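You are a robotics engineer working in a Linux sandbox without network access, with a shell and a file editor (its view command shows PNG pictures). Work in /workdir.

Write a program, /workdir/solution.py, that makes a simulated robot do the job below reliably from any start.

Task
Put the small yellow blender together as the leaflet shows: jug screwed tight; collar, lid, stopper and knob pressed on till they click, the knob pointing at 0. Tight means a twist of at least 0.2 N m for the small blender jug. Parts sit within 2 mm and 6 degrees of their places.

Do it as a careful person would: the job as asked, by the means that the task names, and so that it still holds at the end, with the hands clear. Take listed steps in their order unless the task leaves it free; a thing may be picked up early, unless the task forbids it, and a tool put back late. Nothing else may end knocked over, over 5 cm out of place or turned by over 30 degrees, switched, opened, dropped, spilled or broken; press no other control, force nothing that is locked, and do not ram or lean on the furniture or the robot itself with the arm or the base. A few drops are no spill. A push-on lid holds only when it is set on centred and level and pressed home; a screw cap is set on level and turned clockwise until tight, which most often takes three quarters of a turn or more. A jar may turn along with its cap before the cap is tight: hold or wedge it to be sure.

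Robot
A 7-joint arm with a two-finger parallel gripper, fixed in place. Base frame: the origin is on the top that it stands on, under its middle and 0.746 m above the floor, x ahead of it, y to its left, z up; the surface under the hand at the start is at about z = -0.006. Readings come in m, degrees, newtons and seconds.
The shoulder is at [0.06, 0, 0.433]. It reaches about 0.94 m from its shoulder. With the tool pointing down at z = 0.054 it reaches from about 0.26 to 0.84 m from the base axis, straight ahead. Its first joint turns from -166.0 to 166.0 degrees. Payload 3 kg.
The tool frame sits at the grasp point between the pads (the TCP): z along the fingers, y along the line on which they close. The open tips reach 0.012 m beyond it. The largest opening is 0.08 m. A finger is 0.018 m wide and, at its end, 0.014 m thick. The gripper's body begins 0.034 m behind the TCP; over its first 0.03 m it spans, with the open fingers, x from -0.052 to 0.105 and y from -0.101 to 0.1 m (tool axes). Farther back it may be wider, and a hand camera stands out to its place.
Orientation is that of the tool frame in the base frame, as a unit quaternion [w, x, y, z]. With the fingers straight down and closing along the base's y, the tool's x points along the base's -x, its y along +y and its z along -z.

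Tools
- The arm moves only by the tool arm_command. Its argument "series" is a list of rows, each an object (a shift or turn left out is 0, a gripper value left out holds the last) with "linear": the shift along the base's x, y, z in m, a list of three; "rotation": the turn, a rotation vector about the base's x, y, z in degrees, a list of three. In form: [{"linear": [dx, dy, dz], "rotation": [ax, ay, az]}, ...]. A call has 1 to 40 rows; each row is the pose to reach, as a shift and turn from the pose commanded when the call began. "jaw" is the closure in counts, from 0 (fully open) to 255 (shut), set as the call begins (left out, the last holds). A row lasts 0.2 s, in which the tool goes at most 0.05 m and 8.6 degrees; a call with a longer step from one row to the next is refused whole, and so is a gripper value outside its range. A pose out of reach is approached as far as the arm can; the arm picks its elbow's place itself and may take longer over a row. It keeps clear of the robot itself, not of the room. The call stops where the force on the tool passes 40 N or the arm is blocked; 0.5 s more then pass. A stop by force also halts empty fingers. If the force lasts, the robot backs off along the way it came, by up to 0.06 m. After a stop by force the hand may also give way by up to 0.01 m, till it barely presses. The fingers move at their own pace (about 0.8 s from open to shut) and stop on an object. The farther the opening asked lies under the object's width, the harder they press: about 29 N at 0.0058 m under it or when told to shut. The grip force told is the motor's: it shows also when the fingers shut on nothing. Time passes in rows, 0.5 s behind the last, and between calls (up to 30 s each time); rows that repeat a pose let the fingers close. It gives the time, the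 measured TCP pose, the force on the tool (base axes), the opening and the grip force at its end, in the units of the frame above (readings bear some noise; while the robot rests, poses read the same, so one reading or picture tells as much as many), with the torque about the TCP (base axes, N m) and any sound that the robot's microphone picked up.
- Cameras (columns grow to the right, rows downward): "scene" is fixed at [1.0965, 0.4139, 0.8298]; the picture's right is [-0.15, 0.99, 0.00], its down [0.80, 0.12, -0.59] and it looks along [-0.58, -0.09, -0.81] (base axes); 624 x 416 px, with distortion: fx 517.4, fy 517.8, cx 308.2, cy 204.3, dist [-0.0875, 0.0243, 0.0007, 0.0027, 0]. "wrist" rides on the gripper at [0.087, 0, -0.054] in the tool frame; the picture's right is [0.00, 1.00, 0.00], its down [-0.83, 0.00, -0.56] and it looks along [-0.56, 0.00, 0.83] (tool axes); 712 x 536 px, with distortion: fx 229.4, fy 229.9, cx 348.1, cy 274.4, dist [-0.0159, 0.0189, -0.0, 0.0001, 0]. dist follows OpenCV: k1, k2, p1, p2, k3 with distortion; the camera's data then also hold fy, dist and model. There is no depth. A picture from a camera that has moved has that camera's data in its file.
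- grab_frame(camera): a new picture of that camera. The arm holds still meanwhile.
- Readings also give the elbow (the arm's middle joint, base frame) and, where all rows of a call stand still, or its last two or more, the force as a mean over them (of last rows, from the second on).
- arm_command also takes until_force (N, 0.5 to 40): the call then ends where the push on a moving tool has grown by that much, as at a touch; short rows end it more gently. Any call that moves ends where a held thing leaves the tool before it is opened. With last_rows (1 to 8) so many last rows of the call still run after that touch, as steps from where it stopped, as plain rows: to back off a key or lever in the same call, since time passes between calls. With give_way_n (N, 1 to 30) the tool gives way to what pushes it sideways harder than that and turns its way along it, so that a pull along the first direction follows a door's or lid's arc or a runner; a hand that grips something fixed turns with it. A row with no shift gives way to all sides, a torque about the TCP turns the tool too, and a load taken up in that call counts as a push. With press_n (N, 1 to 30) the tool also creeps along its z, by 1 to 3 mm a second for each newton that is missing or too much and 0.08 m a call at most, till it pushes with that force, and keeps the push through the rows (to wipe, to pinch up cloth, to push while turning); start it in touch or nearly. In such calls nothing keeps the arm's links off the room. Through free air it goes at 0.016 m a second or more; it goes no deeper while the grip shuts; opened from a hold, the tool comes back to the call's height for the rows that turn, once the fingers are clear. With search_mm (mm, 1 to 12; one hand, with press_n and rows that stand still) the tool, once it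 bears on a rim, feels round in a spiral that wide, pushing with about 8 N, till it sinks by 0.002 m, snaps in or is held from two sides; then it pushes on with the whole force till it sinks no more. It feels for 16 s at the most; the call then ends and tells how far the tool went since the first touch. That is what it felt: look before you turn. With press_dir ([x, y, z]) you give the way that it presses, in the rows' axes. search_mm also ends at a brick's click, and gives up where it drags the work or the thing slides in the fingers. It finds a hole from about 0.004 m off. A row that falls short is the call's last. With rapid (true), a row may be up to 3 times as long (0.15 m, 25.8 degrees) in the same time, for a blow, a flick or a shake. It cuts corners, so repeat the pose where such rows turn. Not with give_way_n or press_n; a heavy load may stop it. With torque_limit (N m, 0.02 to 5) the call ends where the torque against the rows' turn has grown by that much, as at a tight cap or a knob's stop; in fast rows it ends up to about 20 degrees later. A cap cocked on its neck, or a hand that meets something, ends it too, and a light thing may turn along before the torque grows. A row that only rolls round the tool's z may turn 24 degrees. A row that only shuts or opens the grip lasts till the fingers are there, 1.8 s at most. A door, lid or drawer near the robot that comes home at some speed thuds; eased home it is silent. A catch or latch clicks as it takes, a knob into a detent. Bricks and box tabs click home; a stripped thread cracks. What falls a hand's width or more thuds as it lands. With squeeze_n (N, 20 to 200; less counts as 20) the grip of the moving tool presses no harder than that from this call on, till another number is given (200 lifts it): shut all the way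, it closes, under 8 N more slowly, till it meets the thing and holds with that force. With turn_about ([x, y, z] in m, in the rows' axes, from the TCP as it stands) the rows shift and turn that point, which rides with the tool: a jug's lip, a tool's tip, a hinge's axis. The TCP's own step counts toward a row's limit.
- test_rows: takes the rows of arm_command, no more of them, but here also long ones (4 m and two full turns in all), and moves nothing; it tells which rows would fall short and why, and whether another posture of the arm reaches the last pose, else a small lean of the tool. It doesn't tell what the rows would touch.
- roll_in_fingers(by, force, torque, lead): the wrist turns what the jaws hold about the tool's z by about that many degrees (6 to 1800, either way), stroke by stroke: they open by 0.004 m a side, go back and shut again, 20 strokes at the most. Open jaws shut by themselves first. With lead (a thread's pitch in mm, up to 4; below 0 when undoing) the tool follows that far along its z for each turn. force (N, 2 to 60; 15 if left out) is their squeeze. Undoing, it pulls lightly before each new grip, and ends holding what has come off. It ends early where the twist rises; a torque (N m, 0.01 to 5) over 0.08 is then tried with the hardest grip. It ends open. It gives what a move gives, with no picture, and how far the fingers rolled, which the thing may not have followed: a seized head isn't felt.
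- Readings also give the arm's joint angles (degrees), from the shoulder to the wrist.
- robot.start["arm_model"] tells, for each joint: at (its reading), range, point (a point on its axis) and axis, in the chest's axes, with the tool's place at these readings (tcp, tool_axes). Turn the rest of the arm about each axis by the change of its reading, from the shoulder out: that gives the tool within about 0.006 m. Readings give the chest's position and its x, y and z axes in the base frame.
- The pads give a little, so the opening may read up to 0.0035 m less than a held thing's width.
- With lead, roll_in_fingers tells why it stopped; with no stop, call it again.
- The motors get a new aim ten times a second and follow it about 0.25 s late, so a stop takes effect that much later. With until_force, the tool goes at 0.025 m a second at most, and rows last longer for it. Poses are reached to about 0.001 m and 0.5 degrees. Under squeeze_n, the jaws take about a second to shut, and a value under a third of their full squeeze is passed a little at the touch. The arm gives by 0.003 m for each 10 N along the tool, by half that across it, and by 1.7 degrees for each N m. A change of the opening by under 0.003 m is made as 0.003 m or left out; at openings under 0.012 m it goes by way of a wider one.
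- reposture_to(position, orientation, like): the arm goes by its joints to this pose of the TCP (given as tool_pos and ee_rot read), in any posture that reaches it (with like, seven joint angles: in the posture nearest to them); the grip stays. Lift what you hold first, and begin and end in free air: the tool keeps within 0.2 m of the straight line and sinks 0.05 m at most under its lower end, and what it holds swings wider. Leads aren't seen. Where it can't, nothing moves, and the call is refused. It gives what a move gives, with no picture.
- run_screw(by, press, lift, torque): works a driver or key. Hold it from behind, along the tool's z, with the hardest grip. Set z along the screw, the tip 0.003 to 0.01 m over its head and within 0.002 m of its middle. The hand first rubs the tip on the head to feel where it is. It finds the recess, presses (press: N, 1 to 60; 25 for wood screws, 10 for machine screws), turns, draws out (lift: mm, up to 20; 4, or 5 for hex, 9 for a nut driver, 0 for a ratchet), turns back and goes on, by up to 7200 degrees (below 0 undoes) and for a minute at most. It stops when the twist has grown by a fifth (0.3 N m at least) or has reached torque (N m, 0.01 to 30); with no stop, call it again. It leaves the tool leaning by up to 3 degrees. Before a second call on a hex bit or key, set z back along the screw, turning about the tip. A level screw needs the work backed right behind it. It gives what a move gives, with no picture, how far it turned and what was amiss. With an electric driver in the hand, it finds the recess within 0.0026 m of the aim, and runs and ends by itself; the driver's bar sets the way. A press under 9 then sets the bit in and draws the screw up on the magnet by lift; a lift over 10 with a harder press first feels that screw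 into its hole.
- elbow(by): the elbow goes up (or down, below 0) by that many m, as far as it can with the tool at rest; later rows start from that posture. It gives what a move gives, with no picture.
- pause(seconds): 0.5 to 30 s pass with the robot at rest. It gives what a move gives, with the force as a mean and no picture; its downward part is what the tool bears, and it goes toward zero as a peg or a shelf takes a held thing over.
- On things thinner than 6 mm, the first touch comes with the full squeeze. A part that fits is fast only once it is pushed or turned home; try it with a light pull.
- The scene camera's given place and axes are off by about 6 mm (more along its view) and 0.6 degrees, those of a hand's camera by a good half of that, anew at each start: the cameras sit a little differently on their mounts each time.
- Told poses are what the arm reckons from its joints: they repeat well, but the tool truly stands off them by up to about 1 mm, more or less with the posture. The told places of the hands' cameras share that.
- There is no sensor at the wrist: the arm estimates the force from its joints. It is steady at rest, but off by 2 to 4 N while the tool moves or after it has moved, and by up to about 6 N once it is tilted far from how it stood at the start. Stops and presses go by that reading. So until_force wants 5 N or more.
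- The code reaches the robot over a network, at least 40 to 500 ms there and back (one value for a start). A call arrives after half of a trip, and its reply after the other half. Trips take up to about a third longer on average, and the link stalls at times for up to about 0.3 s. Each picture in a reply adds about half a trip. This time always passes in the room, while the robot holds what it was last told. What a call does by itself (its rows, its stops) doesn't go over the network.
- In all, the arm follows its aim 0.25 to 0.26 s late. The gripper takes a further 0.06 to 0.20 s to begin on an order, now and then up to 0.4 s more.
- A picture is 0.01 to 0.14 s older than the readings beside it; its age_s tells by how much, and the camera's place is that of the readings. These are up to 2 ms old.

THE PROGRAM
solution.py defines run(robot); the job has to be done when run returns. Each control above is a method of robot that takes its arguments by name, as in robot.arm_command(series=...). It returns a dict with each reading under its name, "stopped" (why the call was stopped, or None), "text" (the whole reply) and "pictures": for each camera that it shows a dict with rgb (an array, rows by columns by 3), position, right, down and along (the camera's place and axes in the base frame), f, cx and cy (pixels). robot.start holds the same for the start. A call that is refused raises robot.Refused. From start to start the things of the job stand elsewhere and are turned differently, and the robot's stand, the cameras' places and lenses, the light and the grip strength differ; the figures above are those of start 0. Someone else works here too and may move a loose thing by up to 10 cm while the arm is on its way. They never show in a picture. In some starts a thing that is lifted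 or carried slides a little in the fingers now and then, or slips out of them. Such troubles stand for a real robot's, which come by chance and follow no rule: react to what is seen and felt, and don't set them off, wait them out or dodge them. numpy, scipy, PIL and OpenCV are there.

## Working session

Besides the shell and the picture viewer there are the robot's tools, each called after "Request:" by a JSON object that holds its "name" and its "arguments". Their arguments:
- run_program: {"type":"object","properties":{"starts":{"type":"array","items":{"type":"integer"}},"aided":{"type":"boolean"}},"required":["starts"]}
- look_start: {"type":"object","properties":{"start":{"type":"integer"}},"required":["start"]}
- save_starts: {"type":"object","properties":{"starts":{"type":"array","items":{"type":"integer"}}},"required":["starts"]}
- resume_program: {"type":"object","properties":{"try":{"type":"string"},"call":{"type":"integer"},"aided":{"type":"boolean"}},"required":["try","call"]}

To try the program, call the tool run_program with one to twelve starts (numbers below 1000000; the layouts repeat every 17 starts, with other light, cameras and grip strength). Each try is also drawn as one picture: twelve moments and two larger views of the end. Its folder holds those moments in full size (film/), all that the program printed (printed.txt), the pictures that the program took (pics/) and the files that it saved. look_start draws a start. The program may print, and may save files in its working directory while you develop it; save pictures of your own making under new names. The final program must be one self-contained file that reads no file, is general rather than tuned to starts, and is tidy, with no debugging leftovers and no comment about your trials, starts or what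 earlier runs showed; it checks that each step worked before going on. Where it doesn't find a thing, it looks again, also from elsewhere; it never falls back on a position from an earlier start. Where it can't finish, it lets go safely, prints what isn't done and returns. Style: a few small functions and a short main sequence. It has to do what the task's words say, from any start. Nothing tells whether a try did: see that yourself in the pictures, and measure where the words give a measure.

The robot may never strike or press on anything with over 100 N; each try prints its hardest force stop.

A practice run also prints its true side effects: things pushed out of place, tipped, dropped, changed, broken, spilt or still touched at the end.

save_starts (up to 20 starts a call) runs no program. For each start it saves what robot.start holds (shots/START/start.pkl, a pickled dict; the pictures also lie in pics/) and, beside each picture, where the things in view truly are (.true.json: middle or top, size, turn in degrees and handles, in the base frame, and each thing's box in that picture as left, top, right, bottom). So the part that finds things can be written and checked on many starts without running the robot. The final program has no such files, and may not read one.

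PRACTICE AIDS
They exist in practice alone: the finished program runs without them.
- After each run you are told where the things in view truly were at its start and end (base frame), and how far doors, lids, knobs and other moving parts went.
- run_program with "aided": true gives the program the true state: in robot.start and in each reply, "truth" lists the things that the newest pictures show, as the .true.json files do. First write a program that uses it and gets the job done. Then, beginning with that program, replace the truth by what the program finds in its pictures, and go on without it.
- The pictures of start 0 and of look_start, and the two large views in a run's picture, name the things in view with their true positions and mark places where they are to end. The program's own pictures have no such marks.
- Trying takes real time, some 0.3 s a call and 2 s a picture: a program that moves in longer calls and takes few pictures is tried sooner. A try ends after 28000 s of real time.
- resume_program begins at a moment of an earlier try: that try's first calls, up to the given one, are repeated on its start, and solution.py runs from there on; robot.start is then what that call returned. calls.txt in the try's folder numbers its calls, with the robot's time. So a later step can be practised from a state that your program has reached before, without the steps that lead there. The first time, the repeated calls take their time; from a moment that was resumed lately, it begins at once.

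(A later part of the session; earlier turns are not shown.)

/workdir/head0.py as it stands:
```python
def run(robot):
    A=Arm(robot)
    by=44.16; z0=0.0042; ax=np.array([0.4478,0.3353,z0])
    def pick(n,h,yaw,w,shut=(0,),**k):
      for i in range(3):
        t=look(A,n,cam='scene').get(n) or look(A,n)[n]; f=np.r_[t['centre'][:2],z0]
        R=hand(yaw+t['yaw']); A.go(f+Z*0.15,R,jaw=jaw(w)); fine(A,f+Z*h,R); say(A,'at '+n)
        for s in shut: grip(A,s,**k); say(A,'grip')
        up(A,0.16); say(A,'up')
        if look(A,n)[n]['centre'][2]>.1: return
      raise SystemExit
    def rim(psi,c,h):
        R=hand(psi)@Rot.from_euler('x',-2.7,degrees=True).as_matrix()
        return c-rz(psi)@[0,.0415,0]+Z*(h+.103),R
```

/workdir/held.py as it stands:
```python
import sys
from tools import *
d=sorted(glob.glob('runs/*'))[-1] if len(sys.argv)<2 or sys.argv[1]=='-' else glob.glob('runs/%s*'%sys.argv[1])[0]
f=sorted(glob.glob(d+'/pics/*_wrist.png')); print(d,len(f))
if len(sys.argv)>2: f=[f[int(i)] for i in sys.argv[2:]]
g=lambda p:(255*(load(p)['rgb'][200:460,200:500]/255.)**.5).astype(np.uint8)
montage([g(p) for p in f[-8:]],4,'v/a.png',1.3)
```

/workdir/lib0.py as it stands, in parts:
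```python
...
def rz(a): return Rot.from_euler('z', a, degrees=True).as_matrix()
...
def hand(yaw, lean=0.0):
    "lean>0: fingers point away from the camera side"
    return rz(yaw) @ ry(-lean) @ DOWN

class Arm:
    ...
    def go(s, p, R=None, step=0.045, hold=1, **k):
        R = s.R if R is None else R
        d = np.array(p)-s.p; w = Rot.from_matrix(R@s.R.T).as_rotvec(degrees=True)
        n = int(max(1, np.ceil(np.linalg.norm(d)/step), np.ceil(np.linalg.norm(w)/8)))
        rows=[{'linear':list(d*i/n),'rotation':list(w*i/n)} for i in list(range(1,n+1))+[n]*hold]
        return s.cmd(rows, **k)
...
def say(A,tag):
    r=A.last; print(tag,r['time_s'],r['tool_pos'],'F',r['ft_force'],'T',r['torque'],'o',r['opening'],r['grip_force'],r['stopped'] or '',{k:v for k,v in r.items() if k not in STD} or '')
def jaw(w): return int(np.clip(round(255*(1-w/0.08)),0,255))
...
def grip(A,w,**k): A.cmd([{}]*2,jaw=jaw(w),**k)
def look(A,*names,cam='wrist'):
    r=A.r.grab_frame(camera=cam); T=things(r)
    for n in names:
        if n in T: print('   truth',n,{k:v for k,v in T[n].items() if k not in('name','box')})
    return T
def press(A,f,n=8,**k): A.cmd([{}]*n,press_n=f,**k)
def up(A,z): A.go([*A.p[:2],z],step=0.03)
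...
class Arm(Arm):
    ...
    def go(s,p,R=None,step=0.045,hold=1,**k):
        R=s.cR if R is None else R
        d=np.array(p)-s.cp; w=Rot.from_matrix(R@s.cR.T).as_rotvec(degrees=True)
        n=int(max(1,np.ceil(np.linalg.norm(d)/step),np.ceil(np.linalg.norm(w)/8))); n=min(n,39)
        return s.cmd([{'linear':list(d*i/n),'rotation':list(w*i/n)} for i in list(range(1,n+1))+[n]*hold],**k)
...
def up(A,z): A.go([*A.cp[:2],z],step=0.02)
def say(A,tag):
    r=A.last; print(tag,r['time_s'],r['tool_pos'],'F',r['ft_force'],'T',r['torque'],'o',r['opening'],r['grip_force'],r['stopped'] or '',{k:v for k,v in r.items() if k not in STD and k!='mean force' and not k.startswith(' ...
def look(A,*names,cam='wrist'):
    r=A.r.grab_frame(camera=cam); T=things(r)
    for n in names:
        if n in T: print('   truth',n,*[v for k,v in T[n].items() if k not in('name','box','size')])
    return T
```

Request:
{"name": "resume_program", "arguments": {"try": "011_start0", "call": 90, "aided": true}}

```text
start 0: the program ran to its end; ended at 193 s after 28 calls; force stops 0; side effects: mini jug is still touched; picture: runs/012_start0/film.png
truly, at the start (base frame, m): yellow motor base middle [0.469, 0.314, 0.046], turned 44.0 degrees; steel rotor middle [0.346, 0.082, 0.023], turned 44.0 degrees; rubber gasket middle [0.298, 0.202, 0.013], turned 44.0 degrees; screw collar middle [0.418, 0.151, 0.019], turned 56.0 degrees; small blender jug middle [0.572, 0.452, 0.062], turned 64.0 degrees; small jug lid middle [0.691, 0.544, 0.017], turned 44.0 degrees; white stopper middle [0.715, 0.42, 0.016], turned 44.0 degrees; speed knob middle [0.643, 0.35, 0.013], turned 94.0 degrees; blue drying board middle [0.483, 0.299, 0.004], turned 44.0 degrees; small blender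 leaflet middle [0.351, 0.554, 0.127], turned 47.0 degrees
truly, at the end (base frame, m): yellow motor base middle [0.441, 0.315, 0.046], turned 4.0 degrees; steel rotor middle [0.441, 0.344, 0.096], turned 4.0 degrees; rubber gasket middle [0.441, 0.344, 0.09], turned 2.0 degrees; screw collar middle [0.44, 0.345, 0.091], turned 3.0 degrees; small blender jug middle [0.434, 0.364, 0.149], turned -73.0 degrees; small jug lid middle [0.692, 0.544, 0.017], turned 44.0 degrees; white stopper middle [0.715, 0.42, 0.016], turned 44.0 degrees; speed knob middle [0.643, 0.35, 0.013], turned 94.0 degrees; blue drying board middle [0.483, 0.299, 0.004], turned 44.0 degrees; small blender leaflet middle [0.351, 0.554, 0.127], turned 47.0 degrees
.0051 29.8  
   twist -0.09
turn60 161.2 [0.4481, 0.3764, 0.196] F [0.8, -1.5, 3.2] T [-0.42, 0.16, 0.02] o 0.0051 29.1  
   twist -0.01
turn75 163.1 [0.4588, 0.3752, 0.1959] F [-0.5, -1.2, 3.2] T [-0.52, 0.07, 0.01] o 0.0051 28.7  
   twist 0.02
turn90 164.9 [0.4689, 0.3708, 0.1955] F [-2.0, -2.3, 5.4] T [-0.22, 0.46, -0.01] o 0.0051 29.0  
   twist 0.01
turn105 166.7 [0.4771, 0.3642, 0.1953] F [-2.0, -0.1, 2.9] T [-0.14, 0.42, 0.08] o 0.0051 28.8  
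   twist 0.13
turn120 168.5 [0.4832, 0.3561, 0.1954] F [-0.8, -0.8, 3.5] T [-0.15, 0.27, 0.0] o 0.0051 28.4  
   twist -0.01
turn135 170.3 [0.4875, 0.3459, 0.1951] F [-2.2, 2.0, 4.5] T [-0.23, 0.5, 0.08] o 0.0051 29.2  
   twist 0.18
turn150 172.2 [0.4885, 0.3355, 0.1949] F [-0.1, 1.0, 3.3] T [-0.14, 0.44, 0.02] o 0.0051 29.0  
   twist 0.06
turn165 174.1 [0.4869, 0.3246, 0.1947] F [0.3, 2.7, 2.2] T [-0.02, 0.37, 0.02] o 0.0051 28.8  
   twist 0.13
turn180 175.9 [0.483, 0.3151, 0.1946] F [0.1, 3.1, 4.5] T [0.02, 0.51, 0.05] o 0.0051 28.8  
   twist 0.16
turn195 177.7 [0.4764, 0.307, 0.1943] F [-0.9, 0.0, 1.5] T [0.21, 0.21, 0.07] o 0.0051 28.7  
   twist 0.04
turn210 179.5 [0.4678, 0.3004, 0.1939] F [0.6, 1.7, 5.7] T [0.42, 0.38, 0.09] o 0.0051 28.5  
   twist 0.14
turn225 181.3 [0.4581, 0.2963, 0.194] F [2.0, 3.5, 2.4] T [0.2, 0.27, 0.1] o 0.0051 28.7  
   twist 0.21
turn240 184.0 [0.4483, 0.2953, 0.1938] F [3.8, 0.5, 4.7] T [0.33, 0.07, 0.33] o 0.0051 28.9  
   twist 0.48
turn255 185.8 [0.4383, 0.294, 0.1937] F [2.2, -5.3, 6.8] T [-0.07, 0.04, 0.46] o 0.0066 29.4  
   twist 0.6
turn270 187.6 [0.4256, 0.2977, 0.1938] F [-0.8, -8.4, 5.0] T [0.32, 0.33, 0.26] o 0.0081 29.8  
   twist 0.42
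turn285 190.2 [0.4157, 0.3046, 0.1946] F [-4.3, -4.4, 4.1] T [-0.05, 0.41, 0.64] o 0.0097 29.3  
   twist 0.65
turn300 192.0 [0.4119, 0.3164, 0.1934] F [4.8, 3.7, -2.0] T [-0.15, -0.19, 0.59] o 0.0086 29.0  
   twist 0.55
time_s: 192.0
tool_pos: [0.4119, 0.3164, 0.1934]
ee_rot: [0.012, 0.501, 0.865, 0.021]
ft_force: [4.8, 3.7, -2.0]
torque: [-0.15, -0.19, 0.59]
opening: 0.0086
grip_force: 29.0
joint angles: [62.9, 14.5, -18.8, 144.1, 11.5, 19.7, 94.1]
elbow: [0.154, 0.1262, 0.719]
joints allow a turn about the tool's z of: [60.0, -360.0]
chest position: [-0.0002, -0.0001, 0.4332]
chest axes: [[1.0, 0.0, -0.0001], [0.0, 1.0, -0.0001], [0.0001, 0.0001, 1.0]]
   truth jug [0.434, 0.364, 0.149] -73.0 0 [0.092, 0.207]
   truth base [0.441, 0.315, 0.046] 4.0 0 [0.004, 0.087]
   truth collar [0.44, 0.345, 0.091] 3.0 0 [0.076, 0.106]
```

```bash
cd /workdir; grep -n " 184.0 " runs/012*/calls.txt; cat lib0.py head0.py > solution.py; cat >> solution.py <<'E'
    grip(A,.02); up(A,.27); look(A,'jug','base','collar',cam='scene')
    for psi in(60,180): A.go(ax+Z*.27,hand(by+psi))
    def take(n,f,h,R,w):
        for i in range(3):
            A.go(f+Z*.25,R,jaw=jaw(w)); A.go(f+Z*(h+.03)); A.go(f+Z*h,step=.005,until_force=6); say(A,'at '+n); print(A.last['joint angles'])
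            grip(A,0); say(A,'grip'); look(A,n); up(A,.27); say(A,'up'); look(A,n)
            if A.last['opening']>.01: return
        raise SystemExit
    f=np.array([.6917,.544,z0])
    for l in(10,15,20,25):
        w=Rot.from_matrix(hand(by+180,-l)@A.cR.T).as_rotvec(degrees=True)
        print(l,robot.test_rows(series=[{'linear':list(f+Z*.028-A.cp),'rotation':list(w)}]))
    R=hand(by+180,-25); take('lid',f,.029,R,.065)
    A.go(ax+Z*.27); A.go(ax+Z*.236,step=.01); look(A,'lid'); A.go(ax+Z*.21,step=.002,until_force=6); say(A,'touch'); look(A,'lid')
    for F in(10,20,28):
        press(A,F,6,press_dir=[0,0,-1]); say(A,'press'); look(A,'lid')
        if 'heard' in A.last: break
    grip(A,.065); up(A,.28); look(A,'lid')
    R=hand(by+180,-12); take('stopper',np.array([.715,.42,z0]),.024,R,.06)
    A.go(ax+Z*.27); A.go(ax+Z*.25,step=.01); look(A,'stopper'); A.go(ax+Z*.225,step=.002,until_force=6); say(A,'touch'); look(A,'stopper')
    for F in(10,20,28):
        press(A,F,6,press_dir=[0,0,-1]); say(A,'press'); look(A,'stopper')
        if 'heard' in A.last: break
    grip(A,.065); up(A,.28); look(A,'stopper'); A.go([.643,.35,.28])
    take('knob',np.array([.643,.35,z0]),.017,hand(by+140,15),.05)
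    pin=ax+rz(by)@[0,-.089,0]; R=hand(by+90,15); o=rz(by)@[0,-.05,0]
    A.go(pin+o*2+Z*.2,R); A.go(pin+o+Z*.09); A.go(pin+Z*.075,step=.005,until_force=6); say(A,'over'); look(A,'knob'); look(A,cam='scene')
    A.go(pin+Z*.05,step=.002,until_force=6); say(A,'touch'); look(A,'knob')
    for F in(10,20,28):
        press(A,F,6,press_dir=[0,0,-1]); say(A,'press'); look(A,'knob')
        if 'heard' in A.last: break
    grip(A,.05); A.go(pin+o*.3+Z*.09); A.go(pin+o*2+Z*.15); look(A,'knob')
E
```

```text
113:113 184.0 s arm_command
```

Request:
{"name": "resume_program", "arguments": {"try": "012_start0", "call": 113, "aided": true}}

```text
start 0: the program ran to its end; ended at 312 s after 81 calls; force stops 0; side effects: none; picture: runs/013_start0/film.png
truly, at the start (base frame, m): yellow motor base middle [0.469, 0.314, 0.046], turned 44.0 degrees; steel rotor middle [0.346, 0.082, 0.023], turned 44.0 degrees; rubber gasket middle [0.298, 0.202, 0.013], turned 44.0 degrees; screw collar middle [0.418, 0.151, 0.019], turned 56.0 degrees; small blender jug middle [0.572, 0.452, 0.062], turned 64.0 degrees; small jug lid middle [0.691, 0.544, 0.017], turned 44.0 degrees; white stopper middle [0.715, 0.42, 0.016], turned 44.0 degrees; speed knob middle [0.643, 0.35, 0.013], turned 94.0 degrees; blue drying board middle [0.483, 0.299, 0.004], turned 44.0 degrees; small blender leaflet middle [0.351, 0.554, 0.127], turned 47.0 degrees
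truly, at the end (base frame, m): yellow motor base middle [0.468, 0.314, 0.046], turned 44.0 degrees; steel rotor middle [0.448, 0.336, 0.096], turned 46.0 degrees; rubber gasket middle [0.448, 0.336, 0.09], turned 44.0 degrees; screw collar middle [0.448, 0.336, 0.091], turned 43.0 degrees; small blender jug middle [0.431, 0.346, 0.149], turned -31.0 degrees; small jug lid middle [0.448, 0.336, 0.212], turned 47.0 degrees; white stopper middle [0.448, 0.335, 0.229], turned 5.0 degrees; speed knob middle [0.51, 0.271, 0.053], turned 44.0 degrees; blue drying board middle [0.484, 0.299, 0.004], turned 44.0 degrees; small blender leaflet middle [0.351, 0.554, 0.127], turned 47.0 degrees
per [0.711, 0.416, 0.016] 11.0 0 [0.004, 0.027]
up 253.6 [0.7146, 0.4201, 0.269] F [0.7, -0.7, -2.0] T [0.03, 0.13, 0.12] o 0.0354 28.7  
   truth stopper [0.711, 0.416, 0.257] 11.0 0 [0.246, 0.269]
   truth stopper [0.444, 0.332, 0.242] 11.0 0 [0.231, 0.254]
touch 260.3 [0.4484, 0.3354, 0.2489] F [0.4, -0.1, -0.3] T [0.15, 0.28, 0.09] o 0.0354 29.3 stopped in row 6: the force on the tool changed by as much as was asked; the commanded pose now lies on the row's line, as far along as the tool got 
   truth stopper [0.445, 0.331, 0.237] 11.0 0 [0.225, 0.248]
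press 262.8 [0.4485, 0.3357, 0.2487] F [0.4, -1.1, 9.7] T [0.03, 0.2, 0.0] o 0.0354 29.3  
   truth stopper [0.445, 0.332, 0.236] 11.0 1 [0.225, 0.248]
press 265.4 [0.4497, 0.3373, 0.2472] F [0.9, 1.1, 18.6] T [-0.12, 0.31, 0.11] o 0.0354 29.0  
   truth stopper [0.446, 0.333, 0.235] 11.0 7 [0.221, 0.25]
press 267.9 [0.452, 0.3399, 0.2437] F [4.2, 5.8, 27.5] T [-0.1, -0.06, 0.07] o 0.0356 28.4  
   truth stopper [0.447, 0.335, 0.233] 10.0 17 [0.214, 0.251]
   truth stopper [0.448, 0.335, 0.232] 10.0 15 [0.214, 0.25]
at knob 281.2 [0.6432, 0.3505, 0.0213] F [1.4, 1.0, -1.7] T [0.03, 0.11, 0.02] o 0.0495 0.1  
[23.7, 68.9, 8.2, 69.4, -2.2, 55.7, -155.0]
grip 282.9 [0.6433, 0.3505, 0.0214] F [1.4, 1.1, -1.5] T [0.03, 0.11, 0.01] o 0.0273 28.6  
   truth knob [0.643, 0.35, 0.013] 94.0 0 [0.004, 0.021]
up 286.9 [0.643, 0.3502, 0.2702] F [1.6, 0.4, -1.4] T [0.06, 0.28, 0.01] o 0.0273 28.9  
   truth knob [0.643, 0.35, 0.261] 94.0 0 [0.253, 0.27]
over 294.7 [0.5099, 0.2717, 0.0792] F [0.9, -0.2, -1.7] T [0.19, 0.24, 0.15] o 0.0273 28.7  
   truth knob [0.51, 0.271, 0.071] 44.0 0 [0.062, 0.079]
touch 298.6 [0.5102, 0.2717, 0.0629] F [0.8, 0.6, -0.5] T [-0.02, 0.27, 0.14] o 0.0273 28.8 stopped in row 10: the force on the tool changed by as much as was asked; the commanded pose now lies on the row's line, as far along as the tool got 
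   truth knob [0.51, 0.271, 0.054] 44.0 0 [0.046, 0.063]
press 301.2 [0.5103, 0.2717, 0.0628] F [-0.8, -0.2, 9.1] T [-0.07, 0.2, 0.17] o 0.0273 29.4  
   truth knob [0.511, 0.272, 0.054] 44.0 0 [0.046, 0.063]
press 303.7 [0.5104, 0.2718, 0.0625] F [-7.0, -2.3, 19.8] T [-0.15, 0.26, 0.16] o 0.0273 28.9  
   truth knob [0.511, 0.272, 0.054] 44.0 0 [0.045, 0.063]
press 306.2 [0.5101, 0.2714, 0.0595] F [-8.3, -3.6, 26.3] T [-0.12, 0.26, 0.11] o 0.0273 29.2  {'heard': 'snap'}
   truth knob [0.51, 0.271, 0.053] 44.0 0 [0.045, 0.062]
   truth knob [0.51, 0.271, 0.053] 44.0 0 [0.045, 0.062]
```

```bash
cd /workdir; head -42 runs/013*/printed.txt | sed 's/T \[[^]]*\]//; s/the commanded pose now lies.*got//' | cut -c1-420
```

```text
   truth jug [0.43, 0.346, 0.149] -31.0 0 [0.092, 0.207]
   truth base [0.468, 0.314, 0.046] 44.0 0 [0.004, 0.087]
   truth collar [0.448, 0.336, 0.091] 43.0 0 [0.076, 0.106]
10 {'stopped': None, 'text': 'would fall short: row 1 (row 1: the arm is stretched; short by 0.025 m and 1.0 degrees; no clear posture reaches the last pose from here)', 'would fall short': 'row 1 (row 1: the arm is stretched; short by 0.025 m and 1.0 degrees; no clear posture reaches the last pose from here)', 'truth': [{'name': 'yellow motor base', 'centre': [0.468, 0.314, 0.046], 'size': [0.12, 0.178, 0.083], 'yaw
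15 {'stopped': None, 'text': 'would fall short: row 1 (row 1: the arm is stretched; short by 0.012 m and 0.0 degrees; no clear posture reaches the last pose from here)', 'would fall short': 'row 1 (row 1: the arm is stretched; short by 0.012 m and 0.0 degrees; no clear posture reaches the last pose from here)', 'truth': [{'name': 'yellow motor base', 'centre': [0.468, 0.314, 0.046], 'size': [0.12, 0.178, 0.083], 'yaw
20 {'stopped': None, 'text': 'every row is in reach', 'every row is in reach': '', 'truth': [{'name': 'yellow motor base', 'centre': [0.468, 0.314, 0.046], 'size': [0.12, 0.178, 0.083], 'yaw': 44.0, 'tilt': 0, 'foot_top_z': [0.004, 0.087]}, {'name': 'steel rotor', 'centre': [0.448, 0.336, 0.096], 'size': [0.049, 0.049, 0.036], 'yaw': 46.0, 'tilt': 0, 'foot_top_z': [0.078, 0.114]}, {'name': 'rubber gasket', 'centre': 
25 {'stopped': None, 'text': 'every row is in reach', 'every row is in reach': '', 'truth': [{'name': 'yellow motor base', 'centre': [0.468, 0.314, 0.046], 'size': [0.12, 0.178, 0.083], 'yaw': 44.0, 'tilt': 0, 'foot_top_z': [0.004, 0.087]}, {'name': 'steel rotor', 'centre': [0.448, 0.336, 0.096], 'size': [0.049, 0.049, 0.036], 'yaw': 46.0, 'tilt': 0, 'foot_top_z': [0.078, 0.114]}, {'name': 'rubber gasket', 'centre': 
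at lid 204.3 [0.691, 0.5429, 0.0319] F [0.2, 0.5, -0.1]  o 0.0653 0.0  
[37.5, 86.6, 6.0, 44.1, -6.3, 24.5, -181.9]
grip 206.6 [0.6909, 0.543, 0.032] F [-0.7, 0.3, -0.7]  o 0.0271 28.5  
   truth lid [0.692, 0.544, 0.017] 44.0 0 [0.004, 0.03]
up 210.5 [0.6909, 0.5432, 0.268] F [1.7, 0.4, -0.6]  o 0.0271 28.7  
   truth lid [0.691, 0.544, 0.253] 44.0 0 [0.24, 0.266]
   truth lid [0.448, 0.335, 0.223] 47.0 0 [0.21, 0.237]
touch 218.8 [0.4479, 0.3354, 0.2288] F [-0.2, 0.0, 0.7]  o 0.0431 28.8 stopped in row 8: the force on the tool changed by as much as was asked;  
   truth lid [0.449, 0.336, 0.213] 47.0 0 [0.2, 0.227]
press 221.3 [0.4479, 0.3354, 0.2285] F [-0.6, 0.1, 8.9]  o 0.0431 29.0  
   truth lid [0.449, 0.336, 0.213] 47.0 0 [0.2, 0.226]
press 223.8 [0.4478, 0.3357, 0.2276] F [-5.4, -1.8, 19.3]  o 0.0431 29.0  {'heard': 'snap'}
   truth lid [0.449, 0.336, 0.212] 47.0 0 [0.199, 0.225]
   truth lid [0.448, 0.336, 0.212] 47.0 0 [0.199, 0.225]
at stopper 235.6 [0.7151, 0.4201, 0.0282] F [0.4, -0.3, -0.5]  o 0.0601 0.0  
[25.8, 75.3, 9.5, 62.0, -11.1, 31.4, -188.0]
grip 237.7 [0.7152, 0.4201, 0.0284] F [0.4, -0.2, -0.4]  o 0.0359 28.9  
   truth stopper [0.715, 0.42, 0.016] 44.0 0 [0.004, 0.027]
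up 241.0 [0.7147, 0.4199, 0.2018] F [1.0, -0.1, -0.9]  o 0.0 3.5 stopped in row 10: the held thing left the tool; the commanded pose is now the measured one {'heard': 'thud'}
   truth stopper [0.704, 0.425, 0.016] 15.0 0 [0.004, 0.027]
at stopper 247.3 [0.7149, 0.4203, 0.0282] F [1.4, 0.0, -1.6]  o 0.0596 0.1  
[25.8, 75.4, 9.7, 61.8, -11.0, 31.8, -188.2]
grip 249.4 [0.7149, 0.4202, 0.0281] F [1.6, 0.0, -1.4]  o 0.0354 28.9  
   truth stopper [0.711, 0.416, 0.016] 11.0 0 [0.004, 0.027]
up 253.6 [0.7146, 0.4201, 0.269] F [0.7, -0.7, -2.0]  o 0.0354 28.7  
   truth stopper [0.711, 0.416, 0.257] 11.0 0 [0.246, 0.269]
   truth stopper [0.444, 0.332, 0.242] 11.0 0 [0.231, 0.254]
touch 260.3 [0.4484, 0.3354, 0.2489] F [0.4, -0.1, -0.3]  o 0.0354 29.3 stopped in row 6: the force on the tool changed by as much as was asked;  
   truth stopper [0.445, 0.331, 0.237] 11.0 0 [0.225, 0.248]
press 262.8 [0.4485, 0.3357, 0.2487] F [0.4, -1.1, 9.7]  o 0.0354 29.3  
   truth stopper [0.445, 0.332, 0.236] 11.0 1 [0.225, 0.248]
press 265.4 [0.4497, 0.3373, 0.2472] F [0.9, 1.1, 18.6]  o 0.0354 29.0  
   truth stopper [0.446, 0.333, 0.235] 11.0 7 [0.221, 0.25]
press 267.9 [0.452, 0.3399, 0.2437] F [4.2, 5.8, 27.5]  o 0.0356 28.4  
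   truth stopper [0.447, 0.335, 0.233] 10.0 17 [0.214, 0.251]
```

```bash
cd /workdir; python3 held.py - 1 2 3 4 -8 -7 -6 -1; python3 -c "
from tools import *
a=np.array(Image.open('v/a.png')); f=sorted(glob.glob('runs/013*/pics/*scene.png'))[-1]; b=np.array(Image.open(f).convert('RGB')); c=np.array(Image.open(glob.glob('runs/013*/film/11*')[0]).convert('RGB'))
o=np.zeros((a.shape[0]+416,a.shape[1],3),np.uint8); o[:a.shape[0]]=a; o[a.shape[0]:,:624]=b; o[a.shape[0]:,624:1248]=cv2.resize(c,(624,416)); Image.fromarray(o).save('v/a.png')"
```

```text
runs/013_start0 25
```

View /workdir/v/a.png

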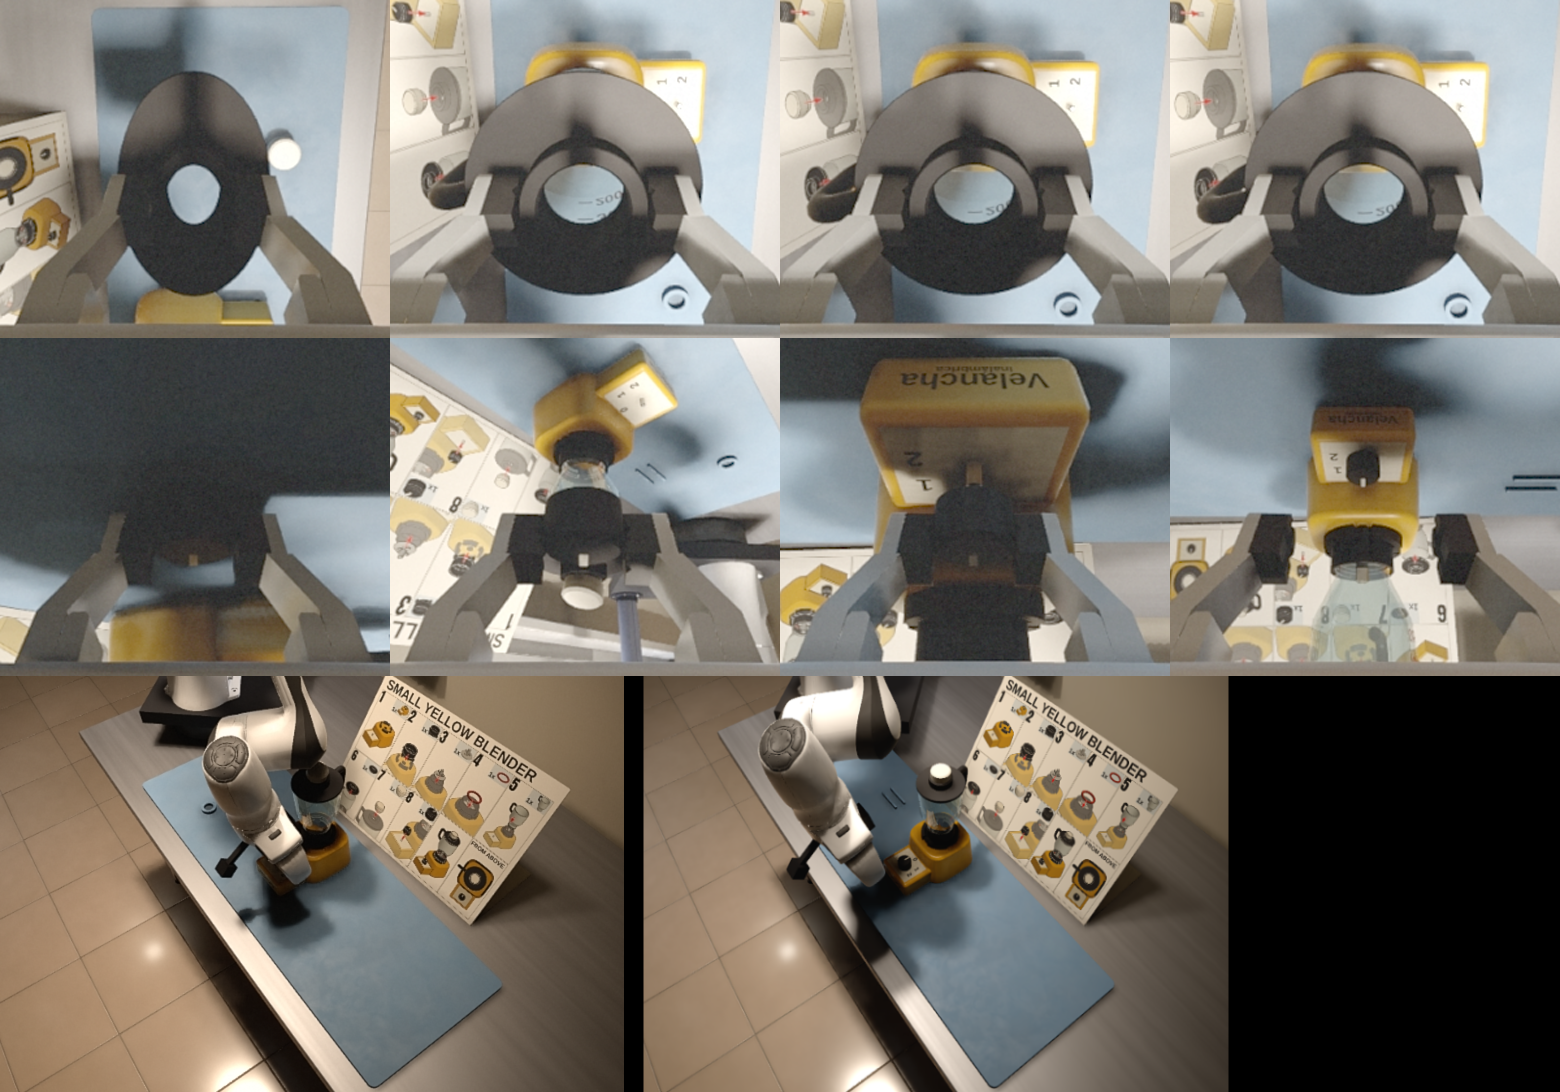

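```bash
mkdir -p /workdir/src; cd /workdir/src; cat > a_geometry.py <<'E'
"""Assembles the small yellow blender: collar, rotor, gasket, jug, lid, stopper, knob.

Poses are 4 x 4 matrices in the robot's base frame, lengths are in metres and angles
in degrees. A part's frame lies on its axis, at its foot.
"""
from dataclasses import dataclass

import cv2
import numpy as np
from scipy.ndimage import gaussian_filter1d
from scipy.optimize import least_squares
from scipy.spatial.transform import Rotation

MM = 0.001


class Retry(Exception):
    """A step did not work and can be begun anew."""


class GiveUp(Exception):
    """The job cannot go on."""


# ---------------------------------------------------------------- geometry

def shift(x=0.0, y=0.0, z=0.0):
    pose = np.eye(4)
    pose[:3, 3] = x, y, z
    return pose


def turn(x=0.0, y=0.0, z=0.0):
    pose = np.eye(4)
    pose[:3, :3] = cv2.Rodrigues(np.radians([x, y, z]))[0]
    return pose


def inverse(pose):
    return np.linalg.inv(pose)


def apply(pose, points):
    return np.asarray(points) @ pose[:3, :3].T + pose[:3, 3]


def raised(pose, by):
    return shift(z=by) @ pose


def at_height(pose, z):
    return raised(pose, z - pose[2, 3])


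def heading(pose):
    return np.degrees(np.arctan2(pose[1, 0] - pose[0, 1], pose[0, 0] + pose[1, 1]))


def tilt(pose):
    return np.degrees(np.arccos(np.clip(pose[2, 2], -1, 1)))


def apart(a, b):
    return np.linalg.norm(a[:3, 3] - b[:3, 3])


def turn_between(a, b):
    return Rotation.from_matrix(b[:3, :3] @ a[:3, :3].T).as_rotvec(degrees=True)


def wrap(angle, period=360.0):
    return (angle + period / 2) % period - period / 2


def hand(yaw, lean=0.0):
    """Fingers down, the camera looking toward yaw; a positive lean lowers the camera's side."""
    return turn(z=yaw) @ turn(y=180 - lean)


E
cat > b_arm.py <<'E'
# ---------------------------------------------------------------- arm

SHOULDER = np.array([0.06, 0.0, 0.433])
ROLL_RANGE = (-112.0, 202.0)
WRIST_REACH = (0.26, 0.713)


def bearing(pose):
    return np.degrees(np.arctan2(pose[1, 3] - SHOULDER[1], pose[0, 3] - SHOULDER[0]))


def wrist_roll(tool):
    """The hand's yaw against the arm's plane, counted within the last joint's range."""
    middle = np.mean(ROLL_RANGE)
    return middle + wrap(heading(tool @ hand(0)) - bearing(tool) - middle)


def in_reach(tool):
    shoulder = apply(inverse(tool @ shift(z=-0.207)), SHOULDER)
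    stretch = np.hypot(np.hypot(*shoulder[:2]) - 0.088, shoulder[2])
    return WRIST_REACH[0] < stretch < WRIST_REACH[1] and ROLL_RANGE[0] < wrist_roll(tool) < ROLL_RANGE[1]


def between(a, b, step):
    """Poses on the straight way from a to b, turning the way round that the wrist allows."""
    yaws = np.array([wrist_roll(p) + bearing(p) for p in (a, b)])
    leans = np.array([turn_between(hand(0), turn(z=-yaw) @ p) for p, yaw in zip((a, b), yaws)])
    swing = abs(yaws[1] - yaws[0]) + np.linalg.norm(leans[1] - leans[0])
    count = int(max(apart(a, b) / step, swing / 8.0)) + 1
    shares = [np.array([1 - t, t]) for t in np.arange(1, count + 1) / count]
    return [shift(*(s @ [a[:3, 3], b[:3, 3]])) @ turn(z=s @ yaws) @ turn(*(s @ leans)) @ hand(0) for s in shares]


class Arm:
    """Moves the tool to absolute poses and keeps the latest readings and sounds."""

    def __init__(self, robot):
        self.robot = robot
        self.reading = robot.start
        self.aim = self.pose
        self.free_moves = 2
        self.sounds = ""

    @property
    def pose(self):
        pose = shift(*self.reading["tool_pos"])
        pose[:3, :3] = Rotation.from_quat(np.roll(self.reading["ee_rot"], -1)).as_matrix()
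        return pose

    @property
    def opening(self):
        return self.reading["opening"]

    def command(self, rows, **options):
        """Runs rows and returns why they were stopped, or an empty text."""
        self.reading = self.robot.arm_command(series=rows, **options)
        self.sounds += " " + str(self.reading.get("heard", ""))
        if self.reading["stopped"] or "press_n" in options:
            self.aim, self.free_moves = self.pose, 0
        return self.reading["stopped"] or ""

    def follow(self, poses, **options):
        rows = [{"linear": (p - self.aim)[:3, 3].tolist(), "rotation": turn_between(self.aim, p).tolist()}
                for p in poses]
        stopped = self.command(rows + rows[-1:], **options)
        if not stopped:
            far, self.aim = apart(self.aim, poses[-1]) > 0.01, poses[-1]
            if far:
                self.free_moves += 1
                self.trim_aim(1 / min(self.free_moves, 8))
        return stopped

    def trim_aim(self, share):
        """The commanded pose is not told, so it is averaged from where free moves end."""
        place = self.aim[:3, 3] + share * (self.pose - self.aim)[:3, 3]
        self.aim = turn(*(share * turn_between(self.aim, self.pose))) @ self.aim
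        self.aim[:3, 3] = place

    def travel(self, goals, step, **options):
        path = [p for a, b in zip([self.aim, *goals], goals) for p in between(a, b, step)]
        while path:
            beyond = [i for i, p in enumerate(path) if np.linalg.norm(turn_between(self.aim, p)) > 170]
            count = min(beyond + [39])
            stopped = self.follow(path[:count], **options)
            if stopped:
                return stopped
            path = path[count:]
        return ""

    def move(self, *goals, step=0.03):
        stopped = self.travel(goals, step)
        if stopped:
            raise Retry(stopped)

    def feel(self, goal, step=0.004, force=6.0):
        """Goes slowly toward the goal and tells whether it touched something on the way."""
        stopped = self.travel([goal], step, until_force=force)
        if "left the tool" in stopped:
            raise Retry(stopped)
        return bool(stopped)

    def press(self, force, rows=5, **options):
        self.command([{}] * rows, press_n=force, press_dir=[0, 0, -1], **options)

    def jaws(self, width):
        self.command([{}] * 2, jaw=int(np.clip(round(255 * (1 - width / 0.08)), 0, 255)))


E
cat > ../collect.py <<'E'
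import pickle
np.set_printoptions(precision=1,suppress=True,linewidth=200)
MID=dict(base=(0,-.030,.0415),collar=(0,0,.015),rotor=(0,0,.018),gasket=(0,0,.0018),jug=(-.0195,0,.0575),lid=(0,0,.013),stopper=(0,0,.0115),knob=(0,0,.0085))
def true_pose(t,n): return shift(*t['centre'])@turn(z=t['yaw'])@shift(*(-np.array(MID[n])))
def run(robot):
    A=Arm(robot); log=[]; T={}; 
    def upd(r,held=None):
        for t in r['truth']:
            n=t['name'].split()[-1]
            if n in T and n!=held and (np.linalg.norm(np.subtract(T[n]['centre'],t['centre']))>.0025): print('  MOVED',n,T[n]['centre'],t['centre'],T[n]['yaw'],t['yaw'],t['tilt'],'t',A.reading['time_s'])
            T[n]=t
    upd(robot.start)
    def snap(tag,n=None,held=False,G=None):
        r=robot.grab_frame(camera='wrist'); upd(r,n if held else None); log.append(dict(tag=tag,part=n,truth=dict(T),seen=[t['name'].split()[-1] for t in r['truth']],tool=A.pose,opening=A.opening,G=G))
        pickle.dump(log,open('log.pkl','wb'))
    def say(tag): r=A.reading; print(tag,r['time_s'],'h %.1f'%(1e3*(r['tool_pos'][2]-z0)),r['ft_force'],r['opening'],r['grip_force'],A.sounds.split()); A.sounds=''
    P=lambda n:true_pose(T[n],n)
    z0=np.mean([P(n)[2,3] for n in('base','collar','jug','lid','stopper','knob')]); B=lambda:at_height(P('base'),z0)
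    A.move(at_height(A.aim,.34),at_height(B()@shift(.05,-.05)@hand(0),.34),B()@shift(.05,-.05,.24)@hand(0)); snap('first')
    A.move(B()@shift(.26,-.05,.22)@hand(0)); snap('survey')
    for yaw,lean,h,back in((0,0,.16,.07),(-80,0,.15,.03),(90,20,.14,.03),(180,-25,.15,0.0),(180,0,.19,.1)):
        A.move(B()@shift(z=h)@turn(z=yaw)@shift(back)@hand(0,lean)); snap('cal')
    A.move(B()@shift(-.14,-.05,.22)@hand(0)); snap('survey')
    def g(h,yaw,lean=0): return shift(z=h+.012*np.cos(np.radians(lean))+.009*abs(np.sin(np.radians(lean))))@hand(yaw,lean)
    def rim(a,side): return turn(z=a)@shift(0,-.0415*side,.103)@hand(0)@turn(x=-2.7*side)
    def far(n,h): return next(G for l in range(0,-50,-2) for G in [g(h,180,l)] if in_reach(at_height(shift(*P(n)[:3,3]),z0)@turn(z=heading(B()))@G))
    def step(n):
        seat={'collar':shift(z=.072),'rotor':shift(z=.074),'gasket':shift(z=.084),'jug':shift(z=.094)@turn(z=185),'lid':shift(z=.195),'stopper':shift(z=.213),'knob':shift(0,-.089,.041)}[n]
        entry=dict(collar=.011,rotor=.028,gasket=.027,jug=.017,lid=.008,stopper=.008,knob=.011)[n]
        def where():
            p=P(n)
            if T[n]['tilt']>8: print('TILTED',T[n]); raise GiveUp
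            if abs(p[2,3]-z0)<.0018 and n!='rotor': p=at_height(p,z0)
            return p if n in('jug','knob') else shift(*p[:3,3])@turn(z=heading(B())+(wrap(heading(p)-heading(B()),90) if n=='collar' else 0))
        G={'collar':lambda:g(.012,45),'rotor':lambda:g(.0235,0),'gasket':lambda:shift(y=.0217)@g(.0003,0),'jug':lambda:rim(0,1),'lid':lambda:far(n,.0135),'stopper':lambda:far(n,.009),'knob':lambda:g(.003,90,15)}[n]()
        w=dict(collar=.08,rotor=.04,gasket=.016,jug=.03,lid=.065,stopper=.06,knob=.05)[n]
        safe=z0+(.17 if n in('collar','rotor','gasket','jug') else .28)
        tool=where()@G
        A.move(at_height(A.aim,safe),at_height(tool,max(safe,tool[2,3]+.11)),raised(tool,.11)); A.jaws(w); snap('high',n)
        if apart(tool,where()@G)>.02: raise Retry('moved')
        A.move(raised(where()@G,.055)); snap('low',n)
        if apart(tool,where()@G)>.02: raise Retry('moved')
        tool=where()@G; A.move(raised(tool,.035)); 
        if A.feel(tool): say('touched'); A.move(raised(A.aim,.0005))
        if n=='lid': print('lid',tilt(G@hand(0)).round(),A.reading['joint angles'],A.reading['ft_force'],(A.pose-tool)[:3,3]*1e3); robot.grab_frame(camera='scene')
        A.jaws(.036 if n=='lid' else 0); say('grip '+n)
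        def inhand(tag):
            snap(tag,n,True,G); d=inverse(A.pose@inverse(G))@P(n); print('   ',tag,d[:3,3]*1e3,round(heading(d)),T[n]['tilt'],A.opening)
            if A.opening<.002 or np.linalg.norm(d[:3,3])>.02: raise Retry('lost')
            return d
        inhand('gripped')
        goal=lambda:B()@seat@G
        over=raised(goal(),entry+.025)
        side=(B()@seat)[:3,3]-where()[:3,3]; side[2]=0; side*=min(1,(.15 if n=='jug' else .13)/np.linalg.norm(side)); near=shift(*-side)@over
        if n=='knob': near=shift(*(B()[:3,:3]@[.08,-.02,0]))@over
        lift=raised(tool,.025)
        if n in('lid','stopper'): A.move(lift,at_height(shift(*(side*.4))@lift,lift[2,3]+.03),at_height(shift(*(side*.4))@lift,over[2,3]),near,step=.02)
        elif n=='knob': A.move(lift,at_height(lift,over[2,3]),near,step=.02)
        else: A.move(at_height(lift,over[2,3]),near,step=.02)
        inhand('near'); A.move(raised(goal(),entry+.025),step=.02); d=inhand('over')
        if np.linalg.norm(d[:3,3])>.0015: G=shift(*-d[:3,3])@G
        A.move(raised(goal(),entry+.004),step=.01); inhand('entry')
        t=A.feel(raised(goal(),-.002),step=.002); print('   seat gap %.1f'%(1e3*(A.pose-goal())[2,3]),t,A.sounds.split())
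        if n=='jug':
            done=0; axis=B()[:3,3]
            twist=lambda:(np.cross(A.pose[:3,3]-axis,A.reading['ft_force'])+A.reading['torque'])[2]
            def rot(a,per,**k):
                nonlocal done
                m=int(np.ceil(a/per)); h0=wrist_roll(A.pose)+bearing(A.pose)
                s=A.command([{'rotation':[0,0,-a*i/m]} for i in range(1,m+1)],turn_about=[*(axis-A.pose[:3,3])[:2],0],press_dir=[0,0,-1],**k)
                done+=h0-wrist_roll(A.pose)-bearing(A.pose); print('   turned %.1f twist %.2f'%(done,twist()),A.opening,'h %.1f'%(1e3*(A.pose[2,3]-z0)),s[:90],A.sounds.split()); return s
            rot(135,7.5,press_n=5,torque_limit=.4); rot(135,7.5,press_n=5,torque_limit=.4)
            A.jaws(.02); t=at_height(B()@turn(z=185-done)@rim(270,-1),A.pose[2,3])
            A.move(raised(A.aim,.035),raised(t,.035)); A.feel(t); A.jaws(0)
            rot(120,7.5,press_n=5,torque_limit=.4) or rot(120,7.5,press_n=5,torque_limit=.4) or rot(55,1.5,press_n=10,torque_limit=.4)
        A.jaws({'gasket':.013,'rotor':.02,'jug':.02}.get(n,w)); A.move(raised(A.aim,.035)); snap('released',n,True)
        if n in('collar','lid','stopper','knob'):
            top,wp=dict(collar=(.03,.04),lid=(.026,.022),stopper=(.023,0),knob=(.017,0))[n]
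            t=B()@seat@(shift(y=.0056)@g(top,90,15) if n=='knob' else g(top,45 if n=='collar' else 180))
            A.move(raised(t,.012)); A.jaws(wp); A.feel(raised(t,-.003),step=.002); print('   top gap %.1f'%(1e3*(A.pose-t)[2,3]),A.sounds.split())
            for f in(12,18,24,30):
                A.press(f,4)
                if 'snap' in A.sounds: break
            say('   pressed %d'%f); A.move(raised(t,.03))
        A.move(B()@(shift(0,-.12,.13)@hand(90,15) if n=='knob' else shift(z=.17+.11*(n in('jug','lid','stopper')))@turn(z=heading(A.aim@hand(0))-heading(B()))@shift(.07)@hand(0))); snap('check',n,True)
        d=inverse(B()@seat)@P(n); print('   RESULT',n,d[:3,3]*1e3,round(heading(d)),T[n]['tilt'])
    for n in('collar','rotor','gasket','jug','lid','stopper','knob'):
        for i in range(4):
            try: step(n); break
            except Retry as e:
                print('RETRY',n,str(e)[:50],'from pick',(A.pose-P(n))[:3,3]*1e3); say('  at'); A.move(at_height(A.aim,z0+.28)); snap('lost',n)
            except GiveUp: return
E
cd ..; cat src/a_geometry.py src/b_arm.py collect.py > solution.py
```

```text
(no output)
```

Request:
{"name": "run_program", "arguments": {"starts": [11], "aided": true}}

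```text
start 11: the program crashed; ended at 183 s after 117 calls; force stops 0; side effects: none; picture: runs/014_start11/film.png
truly, at the start (base frame, m): yellow motor base middle [0.532, 0.242, 0.043], turned 29.0 degrees; steel rotor middle [0.354, 0.048, 0.021], turned 29.0 degrees; rubber gasket middle [0.339, 0.177, 0.01], turned 29.0 degrees; screw collar middle [0.441, 0.097, 0.017], turned 41.0 degrees; small blender jug middle [0.668, 0.349, 0.059], turned 49.0 degrees; small jug lid middle [0.807, 0.406, 0.015], turned 29.0 degrees; white stopper middle [0.797, 0.281, 0.013], turned 29.0 degrees; speed knob middle [0.71, 0.232, 0.01], turned 79.0 degrees; blue drying board middle [0.543, 0.223, 0.001], turned 29.0 degrees
truly, at the end (base frame, m): yellow motor base middle [0.532, 0.242, 0.043], turned 29.0 degrees; steel rotor middle [0.516, 0.265, 0.103], turned 35.0 degrees; rubber gasket middle [0.518, 0.266, 0.098], turned 12.0 degrees; screw collar middle [0.518, 0.267, 0.089], turned 27.0 degrees; small blender jug middle [0.575, 0.299, 0.111], turned -142.0 degrees; small jug lid middle [0.807, 0.406, 0.015], turned 29.0 degrees; white stopper middle [0.797, 0.281, 0.013], turned 29.0 degrees; speed knob middle [0.71, 0.232, 0.01], turned 79.0 degrees; blue drying board middle [0.543, 0.223, 0.001], turned 29.0 degrees; small blender leaflet middle [0.382, 0.466, 0.124], turned 32.0 degrees

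   seat gap 19.2 True []
   RESULT rotor [-0.6 -2.2  0.3] 9 0
grip gasket 98.0 h 19.3 [0.0, -1.1, 0.7] 0.0062 33.2 []
    gripped [0.9 0.8 0.5] -1 0 0.0062
    near [-0.4  0.5 -0.5] -1 0 0.0062
    over [0.9 0.8 0.1] -1 0 0.0062
    entry [-0.1  0.9  0.3] -1 0 0.0062
   seat gap 17.9 True []
   RESULT gasket [ 0.4 -0.5 11.5] -2 12
grip jug 121.4 h 103.7 [-1.1, -0.7, 1.0] 0.0055 33.2 []
    gripped [-1.1 -0.9 -1. ] 1 0 0.0055
    near [-1.3 -1.5 -1.4] 1 0 0.0054
    over [-1.  -1.5 -0.8] 1 0 0.0054
    entry [ 0.3  0.4 -0.4] 1 0 0.0054
   seat gap 8.5 True []
   turned 135.0 twist -0.12 0.0055 h 204.3  []
   turned 270.4 twist 0.10 0.0054 h 204.9  []
   turned 390.7 twist 0.12 0.0 h 221.1  []
   turned 510.6 twist -0.18 0.0 h 204.5  []
   turned 552.9 twist -0.17 0.0 h 183.3 stopped in row 31: the torque grew by the amount asked; the commanded pose is now the meas []
  MOVED gasket [0.518, 0.268, 0.099] [0.519, 0.267, 0.091] 27.0 13.0 8 t 180.7
  MOVED rotor [0.518, 0.266, 0.094] [0.516, 0.265, 0.103] 36.0 35.0 11 t 182.4
  MOVED gasket [0.519, 0.267, 0.091] [0.518, 0.266, 0.098] 13.0 12.0 11 t 182.4
   RESULT jug [-45.5   8.  -42.2] 4 85
Traceback (most recent call last):
  File "solution.py", line 276, in run
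    try: step(n); break
         ~~~~^^^
  File "solution.py", line 222, in step
    G={'collar':lambda:g(.012,45),'rotor':lambda:g(.0235,0),'gasket':lambda:shift(y=.0217)@g(.0003,0),'jug':lambda:rim(0,1),'lid':lambda:far(n,.0135),'stopper':lambda:far(n,.009),'knob':lambda:g(.003,90,15)}[n]()
  File "solution.py", line 222, in <lambda>
    G={'collar':lambda:g(.012,45),'rotor':lambda:g(.0235,0),'gasket':lambda:shift(y=.0217)@g(.0003,0),'jug':lambda:rim(0,1),'lid':lambda:far(n,.0135),'stopper':lambda:far(n,.009),'knob':lambda:g(.003,90,15)}[n]()
                                                                                                                                         ~~~^^^^^^^^^
  File "solution.py", line 213, in far
    def far(n,h): return next(G for l in range(0,-50,-2) for G in [g(h,180,l)] if in_reach(at_height(shift(*P(n)[:3,3]),z0)@turn(z=heading(B()))@G))
                         ~~~~^^^^^^^^^^^^^^^^^^^^^^^^^^^^^^^^^^^^^^^^^^^^^^^^^^^^^^^^^^^^^^^^^^^^^^^^^^^^^^^^^^^^^^^^^^^^^^^^^^^^^^^^^^^^^^^^^^^^^^^
StopIteration
```

```bash
cd /workdir; head -30 runs/014*/printed.txt
```

```text
grip collar 42.3 h 23.7 [0.2, -2.5, 0.2] 0.059 33.6 []
    gripped [0.  0.1 0.6] 0 0 0.059
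    near [ 0.5 -0.1  0.3] 1 0 0.059
    over [0.9 0.2 0.8] 1 0 0.059
    entry [ 0.3  0.7 -0.2] 0 0 0.059
   seat gap 8.8 True []
   top gap 1.5 []
   pressed 12 59.2 h 114.3 [-0.9, -4.5, 10.4] 0.0398 0.1 ['snap']
   RESULT collar [-0.1 -1.3  0.3] 0 0
grip rotor 73.1 h 36.8 [-0.1, -0.5, -0.4] 0.011 33.6 []
    gripped [ 1.2 -0.1  0. ] 0 0 0.011
    near [ 0.6 -0.  -0.6] 0 0 0.011
    over [0.5 0.4 0.1] 0 0 0.011
    entry [ 0.4  0.5 -0.1] 0 0 0.011
   seat gap 19.2 True []
   RESULT rotor [-0.6 -2.2  0.3] 9 0
grip gasket 98.0 h 19.3 [0.0, -1.1, 0.7] 0.0062 33.2 []
    gripped [0.9 0.8 0.5] -1 0 0.0062
    near [-0.4  0.5 -0.5] -1 0 0.0062
    over [0.9 0.8 0.1] -1 0 0.0062
    entry [-0.1  0.9  0.3] -1 0 0.0062
   seat gap 17.9 True []
   RESULT gasket [ 0.4 -0.5 11.5] -2 12
grip jug 121.4 h 103.7 [-1.1, -0.7, 1.0] 0.0055 33.2 []
    gripped [-1.1 -0.9 -1. ] 1 0 0.0055
    near [-1.3 -1.5 -1.4] 1 0 0.0054
    over [-1.  -1.5 -0.8] 1 0 0.0054
    entry [ 0.3  0.4 -0.4] 1 0 0.0054
   seat gap 8.5 True []
   turned 135.0 twist -0.12 0.0055 h 204.3  []
```

```bash
cd /workdir; python3 - <<'E'
s=open('collect.py').read()
s=s[:s.index("    def far(n,h)")]+'''
    for n,G in dict(rotor=g(.0235,0),gasket=shift(y=.0217)@g(.0003,0),collar=g(.012,45),knob=g(.003,90,15),jug=rim(0,1),stopper=g(.009,0,12),lid=shift(-.06)@g(.015,90)@turn(x=9)).items():
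        w=lambda:P(n)@G
        A.move(at_height(A.aim,max(.2,A.aim[2,3])),at_height(w(),.22),raised(w(),.11),step=.045); snap('high',n); A.feel(raised(w(),.055),step=.005); snap('low',n)
'''
open('solution.py','w').write(open('src/a_geometry.py').read()+open('src/b_arm.py').read()+s)
E
```

```text
(no output)
```

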